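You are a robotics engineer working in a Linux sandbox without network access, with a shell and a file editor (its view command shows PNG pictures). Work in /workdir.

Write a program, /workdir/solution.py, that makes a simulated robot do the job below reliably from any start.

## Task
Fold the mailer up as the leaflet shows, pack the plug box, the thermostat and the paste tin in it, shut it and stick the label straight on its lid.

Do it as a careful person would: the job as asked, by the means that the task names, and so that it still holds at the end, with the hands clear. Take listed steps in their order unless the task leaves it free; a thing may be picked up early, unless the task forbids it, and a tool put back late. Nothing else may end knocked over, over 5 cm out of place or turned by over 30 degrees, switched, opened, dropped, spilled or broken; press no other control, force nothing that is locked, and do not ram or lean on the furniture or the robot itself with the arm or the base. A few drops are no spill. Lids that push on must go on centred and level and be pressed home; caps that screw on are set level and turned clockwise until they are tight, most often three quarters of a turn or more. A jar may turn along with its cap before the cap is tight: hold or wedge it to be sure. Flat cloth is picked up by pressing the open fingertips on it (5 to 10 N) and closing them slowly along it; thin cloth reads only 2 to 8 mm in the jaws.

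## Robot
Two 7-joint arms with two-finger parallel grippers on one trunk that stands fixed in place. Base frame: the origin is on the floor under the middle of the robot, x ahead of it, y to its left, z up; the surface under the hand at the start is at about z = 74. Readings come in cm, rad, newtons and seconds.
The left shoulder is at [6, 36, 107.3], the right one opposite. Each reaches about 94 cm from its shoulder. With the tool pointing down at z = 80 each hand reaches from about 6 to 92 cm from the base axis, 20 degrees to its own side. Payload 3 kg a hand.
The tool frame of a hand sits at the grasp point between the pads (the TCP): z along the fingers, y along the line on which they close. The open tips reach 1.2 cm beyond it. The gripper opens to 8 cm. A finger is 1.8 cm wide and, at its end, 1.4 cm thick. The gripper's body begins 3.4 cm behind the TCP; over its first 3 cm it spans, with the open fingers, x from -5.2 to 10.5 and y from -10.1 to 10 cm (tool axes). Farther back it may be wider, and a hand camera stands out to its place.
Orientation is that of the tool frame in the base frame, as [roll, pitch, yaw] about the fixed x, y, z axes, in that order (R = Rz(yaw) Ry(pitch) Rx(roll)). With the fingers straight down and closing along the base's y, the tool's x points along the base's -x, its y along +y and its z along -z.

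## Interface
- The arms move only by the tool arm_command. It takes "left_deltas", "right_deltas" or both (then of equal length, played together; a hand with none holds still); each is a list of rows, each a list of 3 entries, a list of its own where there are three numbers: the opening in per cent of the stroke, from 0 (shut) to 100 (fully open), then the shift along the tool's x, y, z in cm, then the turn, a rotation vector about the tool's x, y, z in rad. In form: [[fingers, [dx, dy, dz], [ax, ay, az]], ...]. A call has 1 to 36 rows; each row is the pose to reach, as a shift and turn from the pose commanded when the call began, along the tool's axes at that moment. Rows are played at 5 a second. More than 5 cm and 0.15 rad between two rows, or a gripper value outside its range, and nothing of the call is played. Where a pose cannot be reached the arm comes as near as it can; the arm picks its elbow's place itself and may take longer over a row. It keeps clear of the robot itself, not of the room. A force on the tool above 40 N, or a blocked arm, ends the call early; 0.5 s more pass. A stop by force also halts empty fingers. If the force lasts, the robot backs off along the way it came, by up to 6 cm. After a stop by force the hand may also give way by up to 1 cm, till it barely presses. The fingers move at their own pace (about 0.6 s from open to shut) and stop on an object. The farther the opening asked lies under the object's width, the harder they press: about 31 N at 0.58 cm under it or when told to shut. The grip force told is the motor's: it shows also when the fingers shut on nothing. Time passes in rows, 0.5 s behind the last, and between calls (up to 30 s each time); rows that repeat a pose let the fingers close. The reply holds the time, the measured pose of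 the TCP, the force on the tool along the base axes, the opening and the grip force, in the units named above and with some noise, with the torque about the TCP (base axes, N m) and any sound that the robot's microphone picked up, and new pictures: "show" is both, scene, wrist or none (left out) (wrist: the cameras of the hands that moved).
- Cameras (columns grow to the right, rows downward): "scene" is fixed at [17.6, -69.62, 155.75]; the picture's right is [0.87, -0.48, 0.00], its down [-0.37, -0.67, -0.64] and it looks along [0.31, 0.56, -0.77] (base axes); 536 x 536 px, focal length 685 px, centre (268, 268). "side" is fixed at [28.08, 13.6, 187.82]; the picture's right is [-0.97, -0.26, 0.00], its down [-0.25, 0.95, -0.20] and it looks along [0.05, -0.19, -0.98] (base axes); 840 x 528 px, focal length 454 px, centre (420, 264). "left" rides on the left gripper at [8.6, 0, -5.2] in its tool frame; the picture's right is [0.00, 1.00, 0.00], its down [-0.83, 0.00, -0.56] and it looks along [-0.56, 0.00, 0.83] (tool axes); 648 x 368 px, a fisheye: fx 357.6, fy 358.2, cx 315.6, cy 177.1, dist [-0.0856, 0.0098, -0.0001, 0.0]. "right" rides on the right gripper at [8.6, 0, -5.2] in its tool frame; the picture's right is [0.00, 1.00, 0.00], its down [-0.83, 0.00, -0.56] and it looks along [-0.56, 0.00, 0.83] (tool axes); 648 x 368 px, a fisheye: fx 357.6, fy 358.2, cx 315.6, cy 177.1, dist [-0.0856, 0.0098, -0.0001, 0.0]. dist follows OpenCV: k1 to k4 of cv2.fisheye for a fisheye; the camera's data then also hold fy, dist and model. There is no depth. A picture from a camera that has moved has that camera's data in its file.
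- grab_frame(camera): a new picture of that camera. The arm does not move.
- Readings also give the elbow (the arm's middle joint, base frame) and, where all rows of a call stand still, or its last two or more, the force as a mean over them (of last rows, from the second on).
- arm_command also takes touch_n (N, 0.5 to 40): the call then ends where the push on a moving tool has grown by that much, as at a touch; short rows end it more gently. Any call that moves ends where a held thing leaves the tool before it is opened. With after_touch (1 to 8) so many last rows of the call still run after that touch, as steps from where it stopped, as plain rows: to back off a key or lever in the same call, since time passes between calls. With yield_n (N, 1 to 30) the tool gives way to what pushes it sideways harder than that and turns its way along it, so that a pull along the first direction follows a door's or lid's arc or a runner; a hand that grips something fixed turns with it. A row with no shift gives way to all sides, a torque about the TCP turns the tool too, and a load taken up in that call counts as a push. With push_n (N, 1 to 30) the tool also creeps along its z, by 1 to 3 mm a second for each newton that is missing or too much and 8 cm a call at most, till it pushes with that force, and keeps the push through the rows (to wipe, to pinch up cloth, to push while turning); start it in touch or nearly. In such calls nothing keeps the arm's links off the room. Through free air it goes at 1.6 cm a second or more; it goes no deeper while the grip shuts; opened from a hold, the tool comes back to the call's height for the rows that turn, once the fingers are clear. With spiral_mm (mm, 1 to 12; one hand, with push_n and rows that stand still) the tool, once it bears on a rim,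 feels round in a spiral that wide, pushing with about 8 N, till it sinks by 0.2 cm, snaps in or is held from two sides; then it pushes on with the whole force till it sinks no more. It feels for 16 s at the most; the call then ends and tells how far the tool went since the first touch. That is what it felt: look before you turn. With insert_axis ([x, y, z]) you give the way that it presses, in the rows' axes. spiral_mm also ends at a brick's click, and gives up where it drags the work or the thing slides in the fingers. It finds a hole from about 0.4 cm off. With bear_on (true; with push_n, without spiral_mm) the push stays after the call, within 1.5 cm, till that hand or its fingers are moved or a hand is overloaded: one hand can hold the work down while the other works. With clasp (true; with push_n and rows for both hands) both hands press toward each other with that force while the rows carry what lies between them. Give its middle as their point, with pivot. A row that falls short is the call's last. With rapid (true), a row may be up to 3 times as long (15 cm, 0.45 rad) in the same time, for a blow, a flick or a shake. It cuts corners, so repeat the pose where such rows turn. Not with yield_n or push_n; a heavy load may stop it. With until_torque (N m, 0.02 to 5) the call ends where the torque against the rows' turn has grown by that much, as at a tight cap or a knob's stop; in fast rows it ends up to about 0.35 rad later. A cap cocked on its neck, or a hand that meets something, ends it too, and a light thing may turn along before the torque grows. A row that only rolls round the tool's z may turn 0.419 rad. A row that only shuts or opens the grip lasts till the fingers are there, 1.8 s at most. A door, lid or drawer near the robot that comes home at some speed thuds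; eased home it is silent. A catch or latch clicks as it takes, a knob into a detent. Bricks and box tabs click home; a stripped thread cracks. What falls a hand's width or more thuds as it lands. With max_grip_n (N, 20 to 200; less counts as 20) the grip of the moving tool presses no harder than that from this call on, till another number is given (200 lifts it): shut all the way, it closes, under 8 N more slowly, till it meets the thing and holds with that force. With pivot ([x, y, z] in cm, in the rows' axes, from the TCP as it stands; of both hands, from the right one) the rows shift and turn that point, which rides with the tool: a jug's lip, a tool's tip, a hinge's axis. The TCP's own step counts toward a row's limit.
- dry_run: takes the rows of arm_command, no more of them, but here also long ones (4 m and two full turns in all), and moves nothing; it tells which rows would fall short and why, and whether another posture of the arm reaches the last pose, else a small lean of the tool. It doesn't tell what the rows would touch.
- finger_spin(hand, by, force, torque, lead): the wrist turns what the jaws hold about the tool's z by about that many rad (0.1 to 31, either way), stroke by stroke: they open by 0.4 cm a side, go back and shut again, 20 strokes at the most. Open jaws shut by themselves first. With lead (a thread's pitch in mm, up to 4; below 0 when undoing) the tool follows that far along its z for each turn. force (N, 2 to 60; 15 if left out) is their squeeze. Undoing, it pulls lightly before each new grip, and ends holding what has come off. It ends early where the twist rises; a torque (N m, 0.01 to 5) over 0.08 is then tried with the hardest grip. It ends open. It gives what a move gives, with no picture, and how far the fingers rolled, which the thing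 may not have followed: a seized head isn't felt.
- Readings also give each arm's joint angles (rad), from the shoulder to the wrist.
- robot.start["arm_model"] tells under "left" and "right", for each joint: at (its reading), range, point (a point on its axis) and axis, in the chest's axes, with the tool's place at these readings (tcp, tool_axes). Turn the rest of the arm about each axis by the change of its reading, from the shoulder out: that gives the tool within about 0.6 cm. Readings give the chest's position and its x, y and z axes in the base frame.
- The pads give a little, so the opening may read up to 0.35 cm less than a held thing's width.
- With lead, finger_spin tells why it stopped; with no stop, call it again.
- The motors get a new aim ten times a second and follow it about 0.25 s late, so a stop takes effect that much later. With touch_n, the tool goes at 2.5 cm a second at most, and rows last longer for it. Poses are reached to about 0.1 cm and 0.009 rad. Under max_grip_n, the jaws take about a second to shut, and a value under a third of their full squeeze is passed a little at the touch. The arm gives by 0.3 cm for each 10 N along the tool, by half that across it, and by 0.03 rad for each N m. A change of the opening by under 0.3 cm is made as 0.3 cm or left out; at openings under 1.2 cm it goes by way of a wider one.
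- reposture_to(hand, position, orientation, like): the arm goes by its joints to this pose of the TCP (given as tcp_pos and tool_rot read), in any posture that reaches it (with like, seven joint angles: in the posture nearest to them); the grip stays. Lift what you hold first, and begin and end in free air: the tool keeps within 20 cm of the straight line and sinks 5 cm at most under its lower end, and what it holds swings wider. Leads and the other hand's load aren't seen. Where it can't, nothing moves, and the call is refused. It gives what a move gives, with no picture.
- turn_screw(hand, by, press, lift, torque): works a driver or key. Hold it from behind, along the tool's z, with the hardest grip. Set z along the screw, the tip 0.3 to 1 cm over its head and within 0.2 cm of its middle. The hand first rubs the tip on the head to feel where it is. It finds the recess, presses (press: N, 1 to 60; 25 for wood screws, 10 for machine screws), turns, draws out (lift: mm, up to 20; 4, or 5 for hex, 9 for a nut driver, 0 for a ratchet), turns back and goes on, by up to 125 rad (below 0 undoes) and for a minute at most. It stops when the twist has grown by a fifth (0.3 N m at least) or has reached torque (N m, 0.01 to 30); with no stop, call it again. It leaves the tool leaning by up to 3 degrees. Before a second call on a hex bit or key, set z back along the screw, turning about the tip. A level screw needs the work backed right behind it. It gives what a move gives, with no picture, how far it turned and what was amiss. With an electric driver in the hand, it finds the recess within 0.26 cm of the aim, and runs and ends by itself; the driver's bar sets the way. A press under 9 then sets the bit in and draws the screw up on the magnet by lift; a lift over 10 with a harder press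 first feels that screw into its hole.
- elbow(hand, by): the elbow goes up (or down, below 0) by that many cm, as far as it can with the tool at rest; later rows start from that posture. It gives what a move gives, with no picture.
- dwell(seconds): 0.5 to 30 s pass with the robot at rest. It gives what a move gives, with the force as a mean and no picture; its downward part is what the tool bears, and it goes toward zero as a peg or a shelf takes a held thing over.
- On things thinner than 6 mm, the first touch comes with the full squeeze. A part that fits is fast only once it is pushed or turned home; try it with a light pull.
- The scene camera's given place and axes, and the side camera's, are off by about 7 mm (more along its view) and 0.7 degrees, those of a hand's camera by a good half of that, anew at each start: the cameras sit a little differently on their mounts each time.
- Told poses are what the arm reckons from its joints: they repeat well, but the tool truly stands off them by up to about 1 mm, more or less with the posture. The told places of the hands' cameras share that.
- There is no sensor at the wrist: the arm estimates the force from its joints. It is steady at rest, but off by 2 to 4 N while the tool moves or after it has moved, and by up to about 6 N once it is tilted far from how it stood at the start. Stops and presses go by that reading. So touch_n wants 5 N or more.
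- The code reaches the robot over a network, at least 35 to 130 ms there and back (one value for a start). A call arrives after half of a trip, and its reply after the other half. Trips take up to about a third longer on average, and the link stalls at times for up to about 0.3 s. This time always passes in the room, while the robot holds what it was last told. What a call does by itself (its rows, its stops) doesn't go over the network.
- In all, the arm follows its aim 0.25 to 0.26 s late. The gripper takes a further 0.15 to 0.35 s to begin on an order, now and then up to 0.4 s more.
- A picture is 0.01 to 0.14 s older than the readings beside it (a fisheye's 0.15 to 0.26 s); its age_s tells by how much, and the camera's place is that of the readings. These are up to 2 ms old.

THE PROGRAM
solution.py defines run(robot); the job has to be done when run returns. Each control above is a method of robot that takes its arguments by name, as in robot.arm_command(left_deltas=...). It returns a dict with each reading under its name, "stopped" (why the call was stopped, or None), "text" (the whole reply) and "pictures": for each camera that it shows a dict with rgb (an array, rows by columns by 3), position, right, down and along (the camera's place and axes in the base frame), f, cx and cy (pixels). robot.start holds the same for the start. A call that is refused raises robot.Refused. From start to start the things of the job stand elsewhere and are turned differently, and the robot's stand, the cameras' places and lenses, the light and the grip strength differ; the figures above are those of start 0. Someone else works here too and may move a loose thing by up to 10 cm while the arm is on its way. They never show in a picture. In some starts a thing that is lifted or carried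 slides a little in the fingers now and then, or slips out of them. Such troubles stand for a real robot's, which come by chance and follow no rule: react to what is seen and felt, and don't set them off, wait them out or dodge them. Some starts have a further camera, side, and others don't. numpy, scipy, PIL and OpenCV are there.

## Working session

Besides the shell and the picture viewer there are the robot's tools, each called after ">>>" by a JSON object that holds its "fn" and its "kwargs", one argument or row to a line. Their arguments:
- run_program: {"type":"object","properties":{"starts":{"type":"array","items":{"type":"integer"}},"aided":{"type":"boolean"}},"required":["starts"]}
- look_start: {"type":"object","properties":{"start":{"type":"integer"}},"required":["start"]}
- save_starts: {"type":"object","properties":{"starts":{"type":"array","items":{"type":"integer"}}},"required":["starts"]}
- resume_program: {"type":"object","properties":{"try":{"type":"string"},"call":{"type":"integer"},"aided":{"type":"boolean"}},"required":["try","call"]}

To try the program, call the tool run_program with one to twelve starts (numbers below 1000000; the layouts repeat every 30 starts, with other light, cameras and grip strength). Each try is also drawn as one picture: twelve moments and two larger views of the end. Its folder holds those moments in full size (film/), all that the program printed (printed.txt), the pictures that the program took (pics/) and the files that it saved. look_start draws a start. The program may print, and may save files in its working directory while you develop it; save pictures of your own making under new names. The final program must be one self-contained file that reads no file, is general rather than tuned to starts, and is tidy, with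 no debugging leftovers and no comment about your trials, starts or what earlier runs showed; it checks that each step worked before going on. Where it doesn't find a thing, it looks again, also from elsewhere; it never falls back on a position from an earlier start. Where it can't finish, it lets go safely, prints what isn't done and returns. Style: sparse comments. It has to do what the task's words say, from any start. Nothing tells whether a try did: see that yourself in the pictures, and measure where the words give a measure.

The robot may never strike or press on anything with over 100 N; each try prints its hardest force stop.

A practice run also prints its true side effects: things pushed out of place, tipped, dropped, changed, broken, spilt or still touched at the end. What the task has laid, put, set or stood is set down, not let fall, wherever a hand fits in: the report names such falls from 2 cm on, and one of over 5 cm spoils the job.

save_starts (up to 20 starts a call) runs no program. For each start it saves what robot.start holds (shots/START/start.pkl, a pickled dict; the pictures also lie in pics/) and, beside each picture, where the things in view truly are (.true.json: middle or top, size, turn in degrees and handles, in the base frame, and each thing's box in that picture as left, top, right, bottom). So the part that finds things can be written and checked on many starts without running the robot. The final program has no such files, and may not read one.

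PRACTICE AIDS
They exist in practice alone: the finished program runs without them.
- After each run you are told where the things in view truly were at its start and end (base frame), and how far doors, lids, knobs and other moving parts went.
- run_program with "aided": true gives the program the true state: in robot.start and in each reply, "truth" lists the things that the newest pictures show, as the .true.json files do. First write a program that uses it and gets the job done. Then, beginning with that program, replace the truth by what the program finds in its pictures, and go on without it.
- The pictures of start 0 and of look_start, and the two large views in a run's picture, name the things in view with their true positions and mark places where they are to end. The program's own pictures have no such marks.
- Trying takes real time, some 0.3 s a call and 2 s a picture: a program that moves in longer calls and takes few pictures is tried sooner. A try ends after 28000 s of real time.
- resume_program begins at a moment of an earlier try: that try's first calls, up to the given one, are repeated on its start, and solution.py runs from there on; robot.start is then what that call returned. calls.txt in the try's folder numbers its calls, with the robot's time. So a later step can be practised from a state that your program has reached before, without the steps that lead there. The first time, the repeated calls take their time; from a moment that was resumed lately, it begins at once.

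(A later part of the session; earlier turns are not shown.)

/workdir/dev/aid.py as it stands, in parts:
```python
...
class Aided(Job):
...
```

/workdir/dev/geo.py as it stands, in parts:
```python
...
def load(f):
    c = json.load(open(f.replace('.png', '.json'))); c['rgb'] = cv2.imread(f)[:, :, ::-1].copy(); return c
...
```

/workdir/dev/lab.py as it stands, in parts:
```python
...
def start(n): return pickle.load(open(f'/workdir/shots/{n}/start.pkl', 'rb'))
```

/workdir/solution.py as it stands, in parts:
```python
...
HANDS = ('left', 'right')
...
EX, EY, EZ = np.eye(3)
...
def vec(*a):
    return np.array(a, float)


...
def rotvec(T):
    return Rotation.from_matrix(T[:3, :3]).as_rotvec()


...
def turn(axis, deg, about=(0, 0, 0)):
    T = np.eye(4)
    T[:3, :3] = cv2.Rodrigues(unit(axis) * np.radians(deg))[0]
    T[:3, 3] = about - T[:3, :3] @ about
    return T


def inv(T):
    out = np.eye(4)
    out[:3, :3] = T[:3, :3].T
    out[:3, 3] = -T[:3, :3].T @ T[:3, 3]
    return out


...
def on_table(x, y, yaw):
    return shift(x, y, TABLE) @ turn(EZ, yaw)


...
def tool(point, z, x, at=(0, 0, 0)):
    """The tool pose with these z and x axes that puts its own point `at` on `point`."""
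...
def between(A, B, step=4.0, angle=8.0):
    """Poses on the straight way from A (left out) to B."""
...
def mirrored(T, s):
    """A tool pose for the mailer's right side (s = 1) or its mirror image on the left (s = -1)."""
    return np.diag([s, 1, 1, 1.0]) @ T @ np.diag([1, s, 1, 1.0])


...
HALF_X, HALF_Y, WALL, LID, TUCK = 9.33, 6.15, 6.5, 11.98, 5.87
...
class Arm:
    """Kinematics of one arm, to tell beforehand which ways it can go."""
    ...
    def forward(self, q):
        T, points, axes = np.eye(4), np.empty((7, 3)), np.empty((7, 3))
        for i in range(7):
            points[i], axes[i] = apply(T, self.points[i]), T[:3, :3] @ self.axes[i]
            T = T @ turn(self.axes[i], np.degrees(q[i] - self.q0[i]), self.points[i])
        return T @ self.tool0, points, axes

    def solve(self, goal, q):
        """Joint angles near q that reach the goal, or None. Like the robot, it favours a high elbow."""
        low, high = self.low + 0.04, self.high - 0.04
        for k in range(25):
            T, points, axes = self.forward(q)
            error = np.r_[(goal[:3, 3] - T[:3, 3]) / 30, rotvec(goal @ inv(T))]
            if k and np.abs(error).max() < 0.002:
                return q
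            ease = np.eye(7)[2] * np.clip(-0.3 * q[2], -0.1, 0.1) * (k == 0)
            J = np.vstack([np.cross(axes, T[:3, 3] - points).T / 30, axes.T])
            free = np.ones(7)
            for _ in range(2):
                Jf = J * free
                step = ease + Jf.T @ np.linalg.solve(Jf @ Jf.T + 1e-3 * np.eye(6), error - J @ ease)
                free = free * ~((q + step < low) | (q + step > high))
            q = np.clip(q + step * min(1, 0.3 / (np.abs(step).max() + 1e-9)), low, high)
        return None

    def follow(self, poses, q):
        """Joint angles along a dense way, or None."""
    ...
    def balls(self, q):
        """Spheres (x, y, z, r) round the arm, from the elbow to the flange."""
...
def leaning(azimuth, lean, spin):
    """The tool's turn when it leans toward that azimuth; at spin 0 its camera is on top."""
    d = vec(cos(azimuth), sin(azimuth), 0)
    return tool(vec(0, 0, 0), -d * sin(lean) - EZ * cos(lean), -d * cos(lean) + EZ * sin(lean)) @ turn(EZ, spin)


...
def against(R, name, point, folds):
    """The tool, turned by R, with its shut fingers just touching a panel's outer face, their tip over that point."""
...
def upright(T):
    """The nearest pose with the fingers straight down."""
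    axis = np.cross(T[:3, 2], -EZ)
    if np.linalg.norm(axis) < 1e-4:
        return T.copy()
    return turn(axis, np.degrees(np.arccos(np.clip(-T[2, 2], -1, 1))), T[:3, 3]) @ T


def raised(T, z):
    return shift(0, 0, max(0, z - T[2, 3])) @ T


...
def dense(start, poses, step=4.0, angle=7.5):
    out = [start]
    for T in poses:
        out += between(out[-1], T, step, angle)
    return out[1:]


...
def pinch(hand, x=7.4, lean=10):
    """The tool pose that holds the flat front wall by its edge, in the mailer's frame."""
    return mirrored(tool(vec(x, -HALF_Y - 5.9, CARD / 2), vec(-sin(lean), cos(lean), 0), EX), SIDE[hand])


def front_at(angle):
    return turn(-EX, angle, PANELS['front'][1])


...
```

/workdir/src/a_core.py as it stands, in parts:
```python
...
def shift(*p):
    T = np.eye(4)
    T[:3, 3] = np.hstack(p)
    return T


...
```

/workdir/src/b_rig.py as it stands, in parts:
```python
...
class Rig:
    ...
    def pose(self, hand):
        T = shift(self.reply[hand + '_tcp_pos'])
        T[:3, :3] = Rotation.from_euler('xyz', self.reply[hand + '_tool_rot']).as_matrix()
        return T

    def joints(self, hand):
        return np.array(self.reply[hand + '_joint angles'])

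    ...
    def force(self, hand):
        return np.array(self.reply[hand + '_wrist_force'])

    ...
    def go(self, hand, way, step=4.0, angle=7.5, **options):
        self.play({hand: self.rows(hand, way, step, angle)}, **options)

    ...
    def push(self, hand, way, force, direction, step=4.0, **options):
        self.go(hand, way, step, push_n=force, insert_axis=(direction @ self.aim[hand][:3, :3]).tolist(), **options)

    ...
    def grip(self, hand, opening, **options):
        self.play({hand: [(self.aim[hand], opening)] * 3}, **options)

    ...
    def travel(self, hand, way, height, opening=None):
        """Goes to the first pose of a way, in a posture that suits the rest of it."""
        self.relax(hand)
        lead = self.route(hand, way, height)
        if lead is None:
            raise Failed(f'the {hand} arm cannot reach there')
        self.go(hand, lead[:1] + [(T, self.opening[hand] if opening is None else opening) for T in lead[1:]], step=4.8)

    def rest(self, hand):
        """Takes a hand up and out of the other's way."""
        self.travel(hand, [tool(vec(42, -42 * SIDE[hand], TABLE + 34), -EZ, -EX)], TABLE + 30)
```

View /workdir/runs/096_start4/film.png

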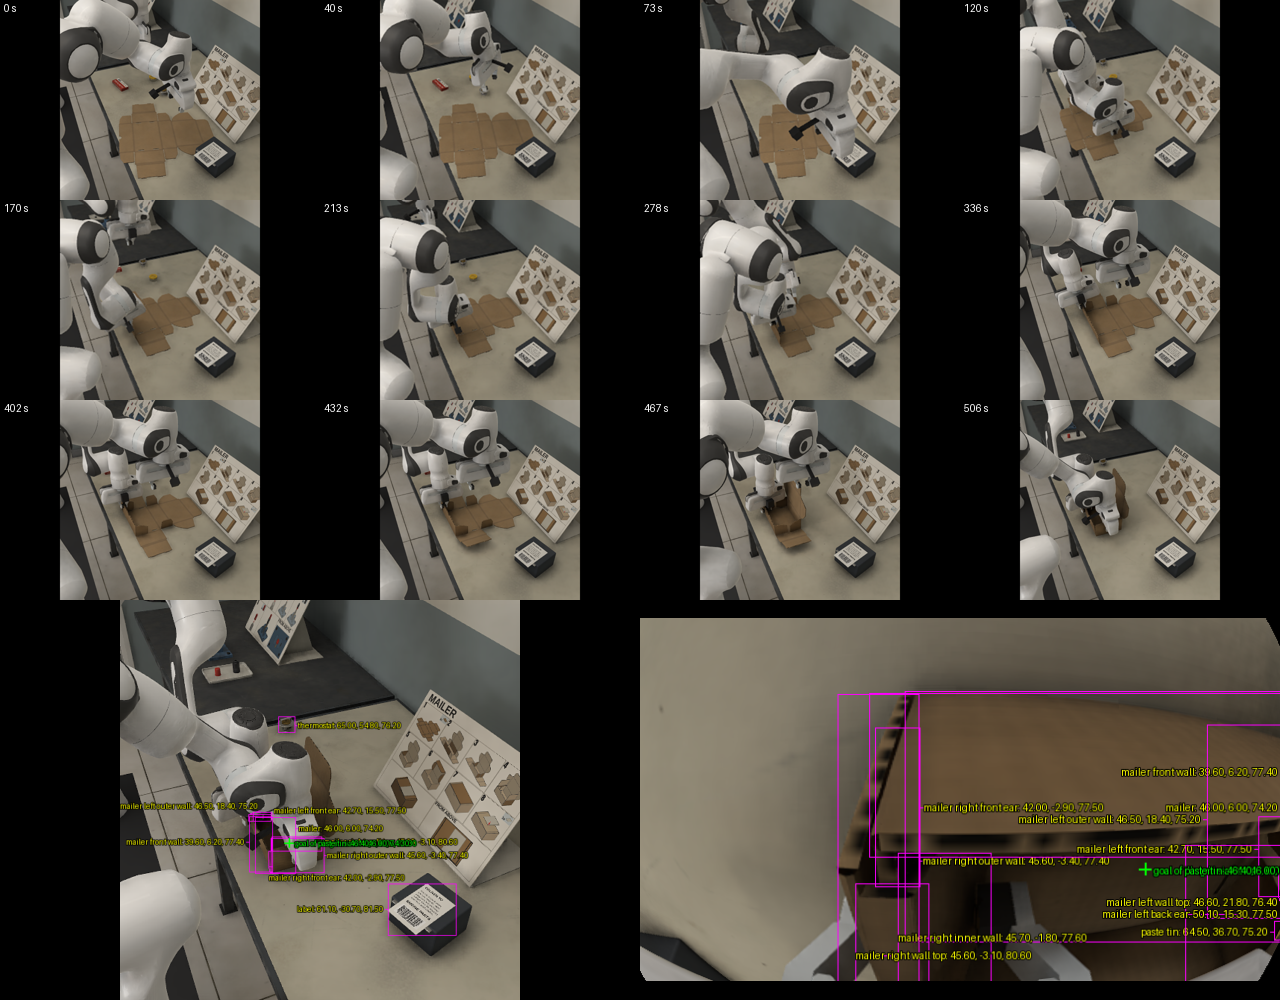

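```bash
cd /workdir; ARMS=2.5 W=900 ./all q1 1 4 6 10
```

```text
1 =50,10 t760 333 c | set_front/hold_down: arms 2.4 | hold_down/bear: arms 2.4 | fold_up/fold_front_ear: arms -0.2 | fold_up/roll_side: arms -0.7 | roll_side/latch_side: arms 0.4 | shut/fold_wing: arms 2.3 | shut/shut_lid: arms 1.0 | shut_lid/relax: arms 1.3 | shut/rest: arms 1.4
4 =45,7 t754 325 c | fold_up/fold_front_ear: arms 1.2 | fold_up/raise_back: arms 2.3 | fold_up/roll_side: arms -0.7 | roll_side/latch_side: arms 0.9 | shut/fold_wing: arms 2.3 | shut/shut_lid: arms 1.0 | shut_lid/relax: arms 1.1 | shut/rest: arms 1.1
6 =52,7 t756 333 c | fold_up/fold_front_ear: arms 1.5 | fold_up/roll_side: arms -0.4 | roll_side/latch_side: arms 0.4 | shut/fold_wing: arms 2.3 | shut/shut_lid: arms 1.3 | shut_lid/relax: arms 1.8 | shut/rest: arms 1.8
10 =50,17 t736 316 c | set_front/hold_down: arms 1.6 | hold_down/bear: arms 1.7 | fold_up/set_front: arms 2.1 | fold_up/fold_front_ear: arms -1.9 | fold_back_ear/scoop_up: arms 2.3 | fold_up/fold_back_ear: arms 2.4 | fold_up/raise_back: arms 2.4 | fold_up/roll_side: arms -2.0 | roll_side/latch_side: arms -0.6 | fold_up/unhand: arms 1.7 | shut/fold_wing: arms 2.1 | shut/fold_tuck: arms 1.5 | shut/shut_lid: arms 1.0 | shut_lid/relax: arms 1.0 | shut/rest: arms 1.1
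```

```bash
cd /workdir; cat > dev/sw.py <<'E'
import pickle, numpy as np
exec(open('/workdir/solution.py').read())
st = pickle.load(open('shots/4/start.pkl','rb')); A = {h: Arm(st,h) for h in HANDS}
def swivel(arm, T, q, d):
    for k in range(int(abs(d)/0.05)):
        _, p, a = arm.forward(q); J = np.vstack([np.cross(a, T[:3,3]-p).T/30, a.T]); n = np.linalg.svd(J)[2][-1]
        n = n*np.sign(n[2]*d); q = q+0.05*n/abs(n[2])
        Tn,p,a = arm.forward(q); e = np.r_[(T[:3,3]-Tn[:3,3])/30, rotvec(T@inv(Tn))]; q = q+np.linalg.pinv(J)@e
    return q
def reach(h, T):
    q = np.array(st[h+'_joint angles']); T0 = A[h].forward(q)[0]
    return A[h].follow(dense(T0,[upright(raised(T,100)),T],3,5)+[T]*9,q)[-1]
def clr(ql,qr):
    a,b = A['left'].balls(ql),A['right'].balls(qr); D=(np.linalg.norm(a[:,None,:3]-b[None,:,:3],axis=2)-a[:,None,3]-b[None,:,3]); return D.min(), np.unravel_index(D.argmin(),D.shape)
for bx,by in ((46,6),(53,6),(50,22)):
    B = on_table(bx,by,-92)
    pad = vec(7.5,-HALF_Y-.25,4.3); pin = turn(EZ,-11,pad)@turn(EX,-4,pad)@tool(pad,-EZ,EX,at=(0,1.2,0))
    R = leaning(-10,28,-90); ear = against(R,'right front ear',(13.4,-10.3),{'front':90,'right front ear':143})
    cases = {'pin+curl':(B@mirrored(pin,-1), B@tool(vec(8.5,-1,4),-EZ,-EY)), 'pinch+ear': (B@front_at(90)@pinch('left'), B@ear)}
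    for name,(L,Rr) in cases.items():
        ql,qr = reach('left',L),reach('right',Rr); print(bx,by,name,ql,qr)
        for dl in (-1.2,-.9,-.6,-.3,0,.3,.6):
            a = swivel(A['left'],L,ql,dl); print('  dl',dl,'elbow',A['left'].forward(a)[1][3].round(0), 'lim %.2f'%np.minimum(a-A['left'].low,A['left'].high-a).min(), ['%.1f'%clr(a,swivel(A['right'],Rr,qr,dr))[0] for dr in (-.3,0,.3,.6,.9)])
E
python dev/sw.py
```

```text
46 6 pin+curl [ 0.55  0.3   0.02  2.62  0.15  0.28 -0.99] [ 0.69  0.46  0.02  2.33 -0.02  0.35  0.77]
  dl -1.2 elbow [  6.  10. 127.] lim 0.54 ['-6.6', '-3.7', '-0.6', '0.5', '0.5']
  dl -0.9 elbow [ 12.  15. 132.] lim 0.50 ['-5.0', '-2.0', '0.6', '2.0', '2.0']
  dl -0.6 elbow [ 16.  21. 134.] lim 0.46 ['-3.0', '-0.4', '2.3', '4.6', '4.6']
  dl -0.3 elbow [ 19.  24. 135.] lim 0.43 ['-0.9', '1.7', '4.3', '6.7', '6.7']
  dl 0 elbow [ 21.  27. 135.] lim 0.42 ['1.3', '3.8', '6.5', '6.7', '6.7']
  dl 0.3 elbow [ 22.  30. 135.] lim 0.42 ['3.7', '6.3', '6.7', '6.7', '6.7']
  dl 0.6 elbow [ 25.  34. 134.] lim 0.44 ['6.7', '6.7', '6.7', '6.7', '6.7']
46 6 pinch+ear [ 0.61  0.24  0.04  2.67  0.79  0.18 -1.72] [ 0.49  0.46  0.34  2.3   1.68  0.12 -0.68]
  dl -1.2 elbow [  8.  14. 132.] lim 0.45 ['-1.7', '-1.5', '-1.2', '-0.8', '2.7']
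  dl -0.9 elbow [ 12.  19. 134.] lim 0.43 ['-1.1', '-0.8', '-0.5', '-0.5', '2.7']
  dl -0.6 elbow [ 15.  23. 136.] lim 0.41 ['0.0', '0.3', '0.5', '0.2', '2.9']
  dl -0.3 elbow [ 17.  25. 136.] lim 0.38 ['1.2', '1.4', '1.2', '1.0', '3.3']
  dl 0 elbow [ 18.  27. 136.] lim 0.36 ['2.4', '2.3', '2.2', '2.0', '3.9']
  dl 0.3 elbow [ 20.  29. 136.] lim 0.34 ['3.9', '3.8', '3.7', '3.5', '5.1']
  dl 0.6 elbow [ 22.  32. 136.] lim 0.31 ['7.5', '7.5', '7.6', '7.8', '8.9']
53 6 pin+curl [ 0.46  0.4   0.02  2.42  0.09  0.38 -1.02] [ 0.62  0.56  0.01  2.13 -0.02  0.45  0.68]
  dl -1.2 elbow [ 10.   8. 123.] lim 0.73 ['-7.3', '-4.8', '-2.1', '0.1', '0.2']
  dl -0.9 elbow [ 15.  13. 129.] lim 0.70 ['-6.1', '-3.2', '-0.7', '1.7', '1.7']
  dl -0.6 elbow [ 19.  19. 132.] lim 0.66 ['-4.0', '-1.6', '0.8', '3.4', '4.2']
  dl -0.3 elbow [ 22.  24. 133.] lim 0.63 ['-1.9', '0.4', '2.8', '5.4', '6.6']
  dl 0 elbow [ 24.  27. 133.] lim 0.62 ['0.2', '2.5', '4.9', '6.7', '6.7']
  dl 0.3 elbow [ 25.  30. 133.] lim 0.62 ['2.5', '4.8', '6.7', '6.7', '6.7']
  dl 0.6 elbow [ 28.  35. 132.] lim 0.64 ['5.3', '6.7', '6.7', '6.7', '6.7']
53 6 pinch+ear [ 0.47  0.33  0.06  2.51  0.55  0.26 -1.61] [ 0.29  0.56  0.44  2.21  1.17  0.1  -0.32]
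  dl -1.2 elbow [ 11.  11. 128.] lim 0.63 ['-2.8', '-2.8', '-0.7', '46.3', '5.8']
  dl -0.9 elbow [ 15.  17. 132.] lim 0.61 ['-2.2', '-2.3', '-0.6', '49.1', '10.1']
  dl -0.6 elbow [ 18.  21. 134.] lim 0.58 ['-0.9', '-1.1', '0.0', '50.3', '13.6']
  dl -0.3 elbow [ 20.  25. 134.] lim 0.55 ['0.6', '0.2', '1.0', '51.2', '13.6']
  dl 0 elbow [ 22.  27. 135.] lim 0.53 ['2.2', '1.9', '2.3', '52.1', '13.1']
  dl 0.3 elbow [ 23.  30. 134.] lim 0.51 ['4.6', '4.2', '4.4', '53.3', '12.9']
  dl 0.6 elbow [ 25.  35. 134.] lim 0.51 ['7.7', '8.1', '8.9', '56.9', '14.6']
50 22 pin+curl [ 0.16  0.27 -0.    2.67  0.08  0.26 -1.33] [ 0.85  0.74  0.01  1.77 -0.01  0.63  0.9 ]
  dl -1.2 elbow [ 15.  11. 127.] lim 0.49 ['-3.6', '-3.6', '-3.6', '-3.6', '-3.6']
  dl -0.9 elbow [ 19.  19. 132.] lim 0.45 ['-2.2', '-2.2', '-2.2', '-2.2', '-2.2']
  dl -0.6 elbow [ 21.  26. 135.] lim 0.40 ['-2.7', '-0.9', '0.4', '0.4', '0.4']
  dl -0.3 elbow [ 22.  30. 135.] lim 0.38 ['-1.9', '0.1', '2.1', '3.0', '3.0']
  dl 0 elbow [ 22.  33. 136.] lim 0.37 ['-0.3', '1.7', '3.7', '5.2', '5.2']
  dl 0.3 elbow [ 23.  36. 135.] lim 0.37 ['1.8', '3.8', '5.9', '6.7', '6.7']
  dl 0.6 elbow [ 23.  41. 135.] lim 0.39 ['4.7', '6.7', '6.7', '6.7', '6.7']
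50 22 pinch+ear [ 0.22  0.2   0.    2.71  0.72  0.26 -2.09] [0.55 0.72 0.38 2.02 0.47 0.02 0.53]
  dl -1.2 elbow [ 16.  18. 132.] lim 0.41 ['0.1', '4.9', '6.6', '6.6', '6.6']
  dl -0.9 elbow [ 18.  24. 135.] lim 0.38 ['0.3', '5.4', '6.8', '6.8', '6.8']
  dl -0.6 elbow [ 19.  28. 136.] lim 0.36 ['-0.2', '4.8', '7.2', '7.2', '7.2']
  dl -0.3 elbow [ 20.  31. 137.] lim 0.34 ['-0.4', '4.6', '7.6', '7.6', '7.6']
  dl 0 elbow [ 20.  33. 137.] lim 0.33 ['-0.4', '4.5', '8.1', '8.2', '8.2']
  dl 0.3 elbow [ 20.  35. 137.] lim 0.31 ['-0.1', '4.5', '8.9', '8.9', '8.9']
  dl 0.6 elbow [ 21.  38. 137.] lim 0.29 ['1.0', '5.2', '10.6', '10.6', '10.6']
```

```bash
cd /workdir; cat > dev/e1.py <<'E'

def swivel(arm, T, q, d):
    for k in range(int(abs(d)/0.05)):
        _, p, a = arm.forward(q); J = np.vstack([np.cross(a, T[:3,3]-p).T/30, a.T]); n = np.linalg.svd(J)[2][-1]
        n = n*np.sign(n[2]*d); q = q+0.05*n/abs(n[2])
        Tn,p,a = arm.forward(q); e = np.r_[(T[:3,3]-Tn[:3,3])/30, rotvec(T@inv(Tn))]; q = q+np.linalg.pinv(J)@e
    return q
def run(robot):
    J = Aided(robot); rig = J.rig; h = 'left'
    def say(t): print(t, rig.joints(h), np.array(rig.reply[h+'_elbow']), rig.reply['clock'], (inv(rig.aim[h]) @ rig.pose(h))[:3, 3], rig.force(h))
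    rig.rest('right')
    T = tool(vec(42, 14, 84), -EZ, EY); rig.travel(h, [T], 95); say('there')
    def rep(d):
        T = rig.aim[h]; q = swivel(rig.arms[h], T, rig.joints(h), d); print('want', q)
        rig.reply = robot.reposture_to(hand=h, position=T[:3, 3].tolist(), orientation=Rotation.from_matrix(T[:3, :3]).as_euler('xyz').tolist(), like=q.tolist()); say('rep')
    rep(0.7); print(rig.reply['text'][:200])
    rig.go(h, [shift(0, 0, -1) @ T]); say('1 row')
    rig.go(h, [shift(0, 0, -2) @ T], step=0.2); say('5 rows')
    rig.go(h, [shift(0, 0, -3) @ T], step=0.1); say('10 rows')
    rig.go(h, [shift(0, 0, 7) @ T], step=1); say('10 long rows')
    rig.go(h, [T], step=4); rep(0.7 - rig.joints(h)[2])
    rig.grip(h, 0); say('grip')
    rig.push(h, [rig.aim[h]] * 10, 5, -EZ); say('push')
    rig.go(h, [T], step=4); say('back')
    rig.reply = robot.elbow(hand=h, by=-3); say('elbow'); print(rig.reply['text'][:200])
    rig.go(h, [shift(0, 0, -2) @ T], step=0.2); say('10 rows')
    rig.reply = robot.elbow(hand=h, by=-3); say('elbow')
    rig.go(h, [shift(0, 0, 8) @ T], step=1); say('10 rows')
E
./mk e1
```

```text
(no output)
```

>>> {"fn": "run_program", "kwargs": {
  "starts": [4],
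  "aided": true
}}

```text
start 4: the program ran to its end; ended at 32 s after 16 calls; force stops 0; side effects: none; picture: runs/097_start4/film.png
truly, at the start (base frame, cm): mailer middle [44.1, -4.6, 74.1], turned -106.0 degrees; plug box middle [44.7, 38.0, 74.9], turned 103.0 degrees; mailer inside top [44.5, -4.8, 74.3], turned -106.0 degrees; thermostat middle [64.5, 21.7, 76.2], turned 6.0 degrees; paste tin middle [64.5, 36.7, 75.2], turned 150.0 degrees; label middle [61.1, -30.7, 81.5], turned -75.0 degrees; mailer right back ear middle [49.7, -18.5, 74.1], turned to 0.0 degrees (shut 90.0, open 0.0); mailer back wall middle [53.2, -7.3, 74.1], turned to -0.0 degrees (shut 90.0, open 0.0); mailer right lid wing middle [59.1, -20.1, 74.1], turned to 0.0 degrees (shut 90.0, open 0.0); mailer lid middle [62.0, -9.9, 74.1], turned to -0.0 degrees (shut 90.0, open 0.0); mailer right outer wall middle [40.6, -16.7, 74.1], turned to 0.0 degrees (shut 90.0, open 0.0); label feeder middle [63.6, -30.0, 77.7], turned -75.0 degrees; mailer right wall top middle [39.6, -20.2, 74.1], turned to 0.0 degrees (shut 90.0, open 0.0); mailer right inner wall middle [38.6, -23.6, 74.1], turned to 0.0 degrees (shut 90.0, open 0.0); mailer tuck flap middle [70.5, -12.4, 74.1], turned to -0.0 degrees (shut 90.0, open 0.0); mailer left back ear middle [56.3, 4.0, 74.1], turned to 0.0 degrees (shut 90.0, open 0.0)
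truly, at the end (base frame, cm): mailer middle [44.1, -4.6, 74.1], turned -106.0 degrees; plug box middle [44.7, 38.0, 74.9], turned 103.0 degrees; mailer inside top [44.5, -4.8, 74.3], turned -106.0 degrees; thermostat middle [64.5, 21.7, 76.2], turned 6.0 degrees; paste tin middle [64.5, 36.7, 75.2], turned 150.0 degrees; label middle [61.1, -30.7, 81.5], turned -75.0 degrees; mailer left front ear middle [38.5, 9.2, 74.1], turned to -0.0 degrees (shut 90.0, open 0.0); mailer left wall top middle [48.7, 10.9, 74.1], turned to 0.0 degrees (shut 90.0, open 0.0); mailer left inner wall middle [49.7, 14.3, 74.1], turned to 0.0 degrees (shut 90.0, open 0.0); mailer left outer wall middle [47.7, 7.5, 74.1], turned to 0.0 degrees (shut 90.0, open 0.0); mailer left back ear middle [56.3, 4.0, 74.1], turned to 0.0 degrees (shut 90.0, open 0.0); mailer front wall middle [35.1, -2.0, 74.1], turned to 0.0 degrees (shut 90.0, open 0.0); mailer back wall middle [53.2, -7.3, 74.1], turned to -0.0 degrees (shut 90.0, open 0.0); mailer left lid wing middle [65.1, 0.3, 74.1], turned to 0.0 degrees (shut 90.0, open 0.0); mailer right front ear middle [31.9, -13.3, 74.1], turned to -0.0 degrees (shut 90.0, open 0.0); mailer right outer wall middle [40.6, -16.7, 74.1], turned to 0.0 degrees (shut 90.0, open 0.0)
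truly, parts that move: mailer right back ear turns from 90 (shut) to 0 (open) degrees: 0 at the start, 0 to 0 on the way, 0 at the end; mailer back wall turns from 90 (shut) to 0 (open) degrees: -0 at the start, -0 to -0 on the way, -0 at the end; mailer right lid wing turns from 90 (shut) to 0 (open) degrees: 0 at the start, 0 to 0 on the way, 0 at the end; mailer lid turns from 90 (shut) to 0 (open) degrees: -0 at the start, -0 to -0 on the way, -0 at the end; mailer right outer wall turns from 90 (shut) to 0 (open) degrees: 0 at the start, 0 to 0 on the way, 0 at the end; mailer right wall top turns from 90 (shut) to 0 (open) degrees: 0 at the start, 0 to 0 on the way, 0 at the end; mailer right inner wall turns from 90 (shut) to 0 (open) degrees: 0 at the start, 0 to 0 on the way, 0 at the end; mailer tuck flap turns from 90 (shut) to 0 (open) degrees: -0 at the start, -0 to -0 on the way, -0 at the end
there [ 0.35  0.12  0.18  2.66 -0.07  0.36 -0.97] [ 16.6   30.49 137.7 ] 7.4 [-0.03 -0.06 -0.07] [-0.1 -0.7  1.2]
want [-0.35  0.19  0.83  2.64 -0.38  0.39 -0.75]
rep [-0.33  0.19  0.81  2.65 -0.36  0.39 -0.76] [ 18.8   34.09 137.31] 9.3 [ 0.07 -0.02  0.01] [ 0.  -0.6 -0.2]
clock: 9.3
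left_tcp_pos: [41.98, 14.07, 83.99]
left_tool_rot: [3.14, 0.0, 1.567]
left_wrist_force: [0.0, -0.6, -0.2]
left_torque: [0.02, 0.1, 0.0]
left_grip_width: 8.01
left_grasp_force: 0.0
left_join
1 row [-0.29  0.22  0.76  2.64 -0.43  0.37 -0.71] [ 19.91  34.31 136.79] 10.1 [ 0.   -0.01 -0.03] [-1.1 -1.6  0.1]
5 rows [-0.25  0.26  0.7   2.63 -0.5   0.35 -0.67] [ 21.11  34.42 136.2 ] 11.6 [ 0.04 -0.01 -0.02] [-0.9 -0.6 -0.9]
10 rows [-0.21  0.29  0.65  2.62 -0.56  0.34 -0.62] [ 22.21  34.41 135.6 ] 14.2 [0.02 0.03 0.  ] [-0.8 -0.6 -0.5]
10 long rows [-0.36 -0.14  0.93  2.65  0.2   0.58 -1.17] [  8.81  30.02 139.3 ] 16.8 [ 0.   -0.01  0.  ] [-0.6 -0.5 -0.6]
want [-0.23  0.17  0.72  2.65 -0.3   0.38 -0.8 ]
rep [-0.24  0.17  0.73  2.65 -0.31  0.38 -0.81] [ 18.41  33.4  137.4 ] 18.9 [-0.01 -0.01  0.01] [-1.8  0.1  1.5]
grip [-0.24  0.17  0.73  2.65 -0.31  0.38 -0.81] [ 18.41  33.4  137.4 ] 20.7 [-0.01 -0.01  0.01] [-1.8  0.1  1.5]
push [-0.22  0.2   0.7   2.64 -0.36  0.37 -0.77] [ 19.2  33.5 137.1] 23.3 [0. 0. 0.] [-1.8 -0.1  0.9]
back [-0.23  0.17  0.72  2.65 -0.31  0.38 -0.79] [ 18.51  33.4  137.4 ] 24.0 [-0.04  0.    0.05] [-1.8  0.5 -0.1]
elbow [-0.79  0.44  1.2   2.59 -0.87  0.55 -0.4 ] [ 22.88  42.19 134.61] 25.6 [0.01 0.03 0.04] [-1.7  0.4  0.2]
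clock: 25.6
left_tcp_pos: [42.03, 14.01, 83.96]
left_tool_rot: [3.14, 0.0, 1.576]
left_wrist_force: [-1.7, 0.4, 0.2]
left_torque: [-0.15, -0.18, 0.16]
left_grip_width: 0.0
left_grasp_force: 29.1
left_
10 rows [-0.69  0.48  1.08  2.57 -0.95  0.52 -0.35] [ 24.6   41.9  133.51] 28.2 [-0.02  0.   -0.02] [-1.3 -1.8  0. ]
elbow [-0.82  0.64  1.19  2.55 -1.14  0.66 -0.24] [ 26.19  46.41 130.7 ] 29.3 [0.05 0.03 0.04] [-1.6 -1.1 -0.5]
10 rows [-1.21  0.64  1.69  2.58 -0.89  0.87 -0.39] [ 20.11  49.98 133.19] 31.9 [0.   0.06 0.04] [-0.7  0.9 -0.3]
```

```bash
cd /workdir; cat > /tmp/t.py <<'E'
import pickle, numpy as np
src = open('/workdir/solution.py').read()
st = pickle.load(open('/workdir/shots/4/start.pkl','rb'))
for e in ('-0.3', '0'):
    S = {}; exec(src.replace('-0.3 * q[2]', e + ' * q[2]'), S); globals().update(S)
    A = Arm(st, 'left'); T = tool(vec(42, 14, 84), -EZ, EY)
    q = A.solve(T, np.array([-0.33, 0.19, 0.81, 2.65, -0.36, 0.39, -0.76]))
    for z, n in ((-1, 1), (-2, 5), (-3, 10), (7, 10)):
        T0 = A.forward(q)[0]; q = A.follow(between(T0, shift(0, 0, z) @ T, abs(84 + z - T0[2, 3]) / n + .01), q)[-1]; print(e, z, q)
    q = np.array(st['left_joint angles']); T0 = A.forward(q)[0]
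    print(A.follow(dense(T0, [shift(0, 0, 11) @ T, T], 4, 7), q)[-1])
    q = A.solve(T, np.array([-0.79, 0.44, 1.2, 2.59, -0.87, 0.55, -0.4])); print(A.follow(between(T, shift(0, 0, -2) @ T, .2), q)[-1])
    q = A.solve(shift(0,0,-2) @ T, np.array([-0.82, 0.64, 1.19, 2.55, -1.14, 0.66, -0.24])); print(A.follow(between(shift(0,0,-2) @ T, shift(0, 0, 8) @ T, 1), q)[-1])
print(A.low, A.high, A.points, A.axes)
E
python /tmp/t.py
```

```text
-0.3 -1 [-0.22  0.21  0.7   2.64 -0.39  0.36 -0.74]
-0.3 -2 [-0.02  0.22  0.5   2.64 -0.33  0.33 -0.78]
-0.3 -3 [ 0.32  0.22  0.2   2.64 -0.16  0.28 -0.91]
-0.3 7 [ 0.49 -0.08  0.06  2.65  0.01  0.57 -1.03]
[ 0.5   0.12  0.05  2.66 -0.02  0.36 -1.01]
[-0.51  0.36  0.93  2.6  -0.74  0.42 -0.49]
[-1.23  0.57  1.71  2.59 -0.82  0.83 -0.44]
0 -1 [-0.29  0.23  0.76  2.64 -0.44  0.37 -0.71]
0 -2 [-0.25  0.26  0.7   2.63 -0.51  0.35 -0.66]
0 -3 [-0.22  0.3   0.65  2.62 -0.57  0.34 -0.61]
0 7 [-0.4  -0.14  0.98  2.65  0.21  0.58 -1.18]
[ 0.35  0.12  0.19  2.66 -0.07  0.36 -0.97]
[-0.69  0.48  1.08  2.58 -0.95  0.53 -0.35]
[-1.21  0.63  1.69  2.58 -0.88  0.87 -0.4 ]
[-2.86 -1.73 -2.86  0.1  -2.86 -0.58 -3.65] [2.86 1.73 2.86 3.04 2.86 3.12 2.08] [[  6.01  35.99 107.33]
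 [  6.01  35.99 107.33]
 [  4.14  36.02 138.87]
 [ 12.37  35.66 139.36]
 [ 47.55  34.14 121.97]
 [ 47.55  34.14 121.97]
 [ 56.35  33.77 111.27]] [[ 0.    0.   -1.  ]
 [ 0.01  1.    0.  ]
 [ 0.06 -0.   -1.  ]
 [ 0.04  1.    0.  ]
 [-0.78  0.03  0.62]
 [ 0.04  1.   -0.  ]
 [ 0.    0.    1.  ]]
```

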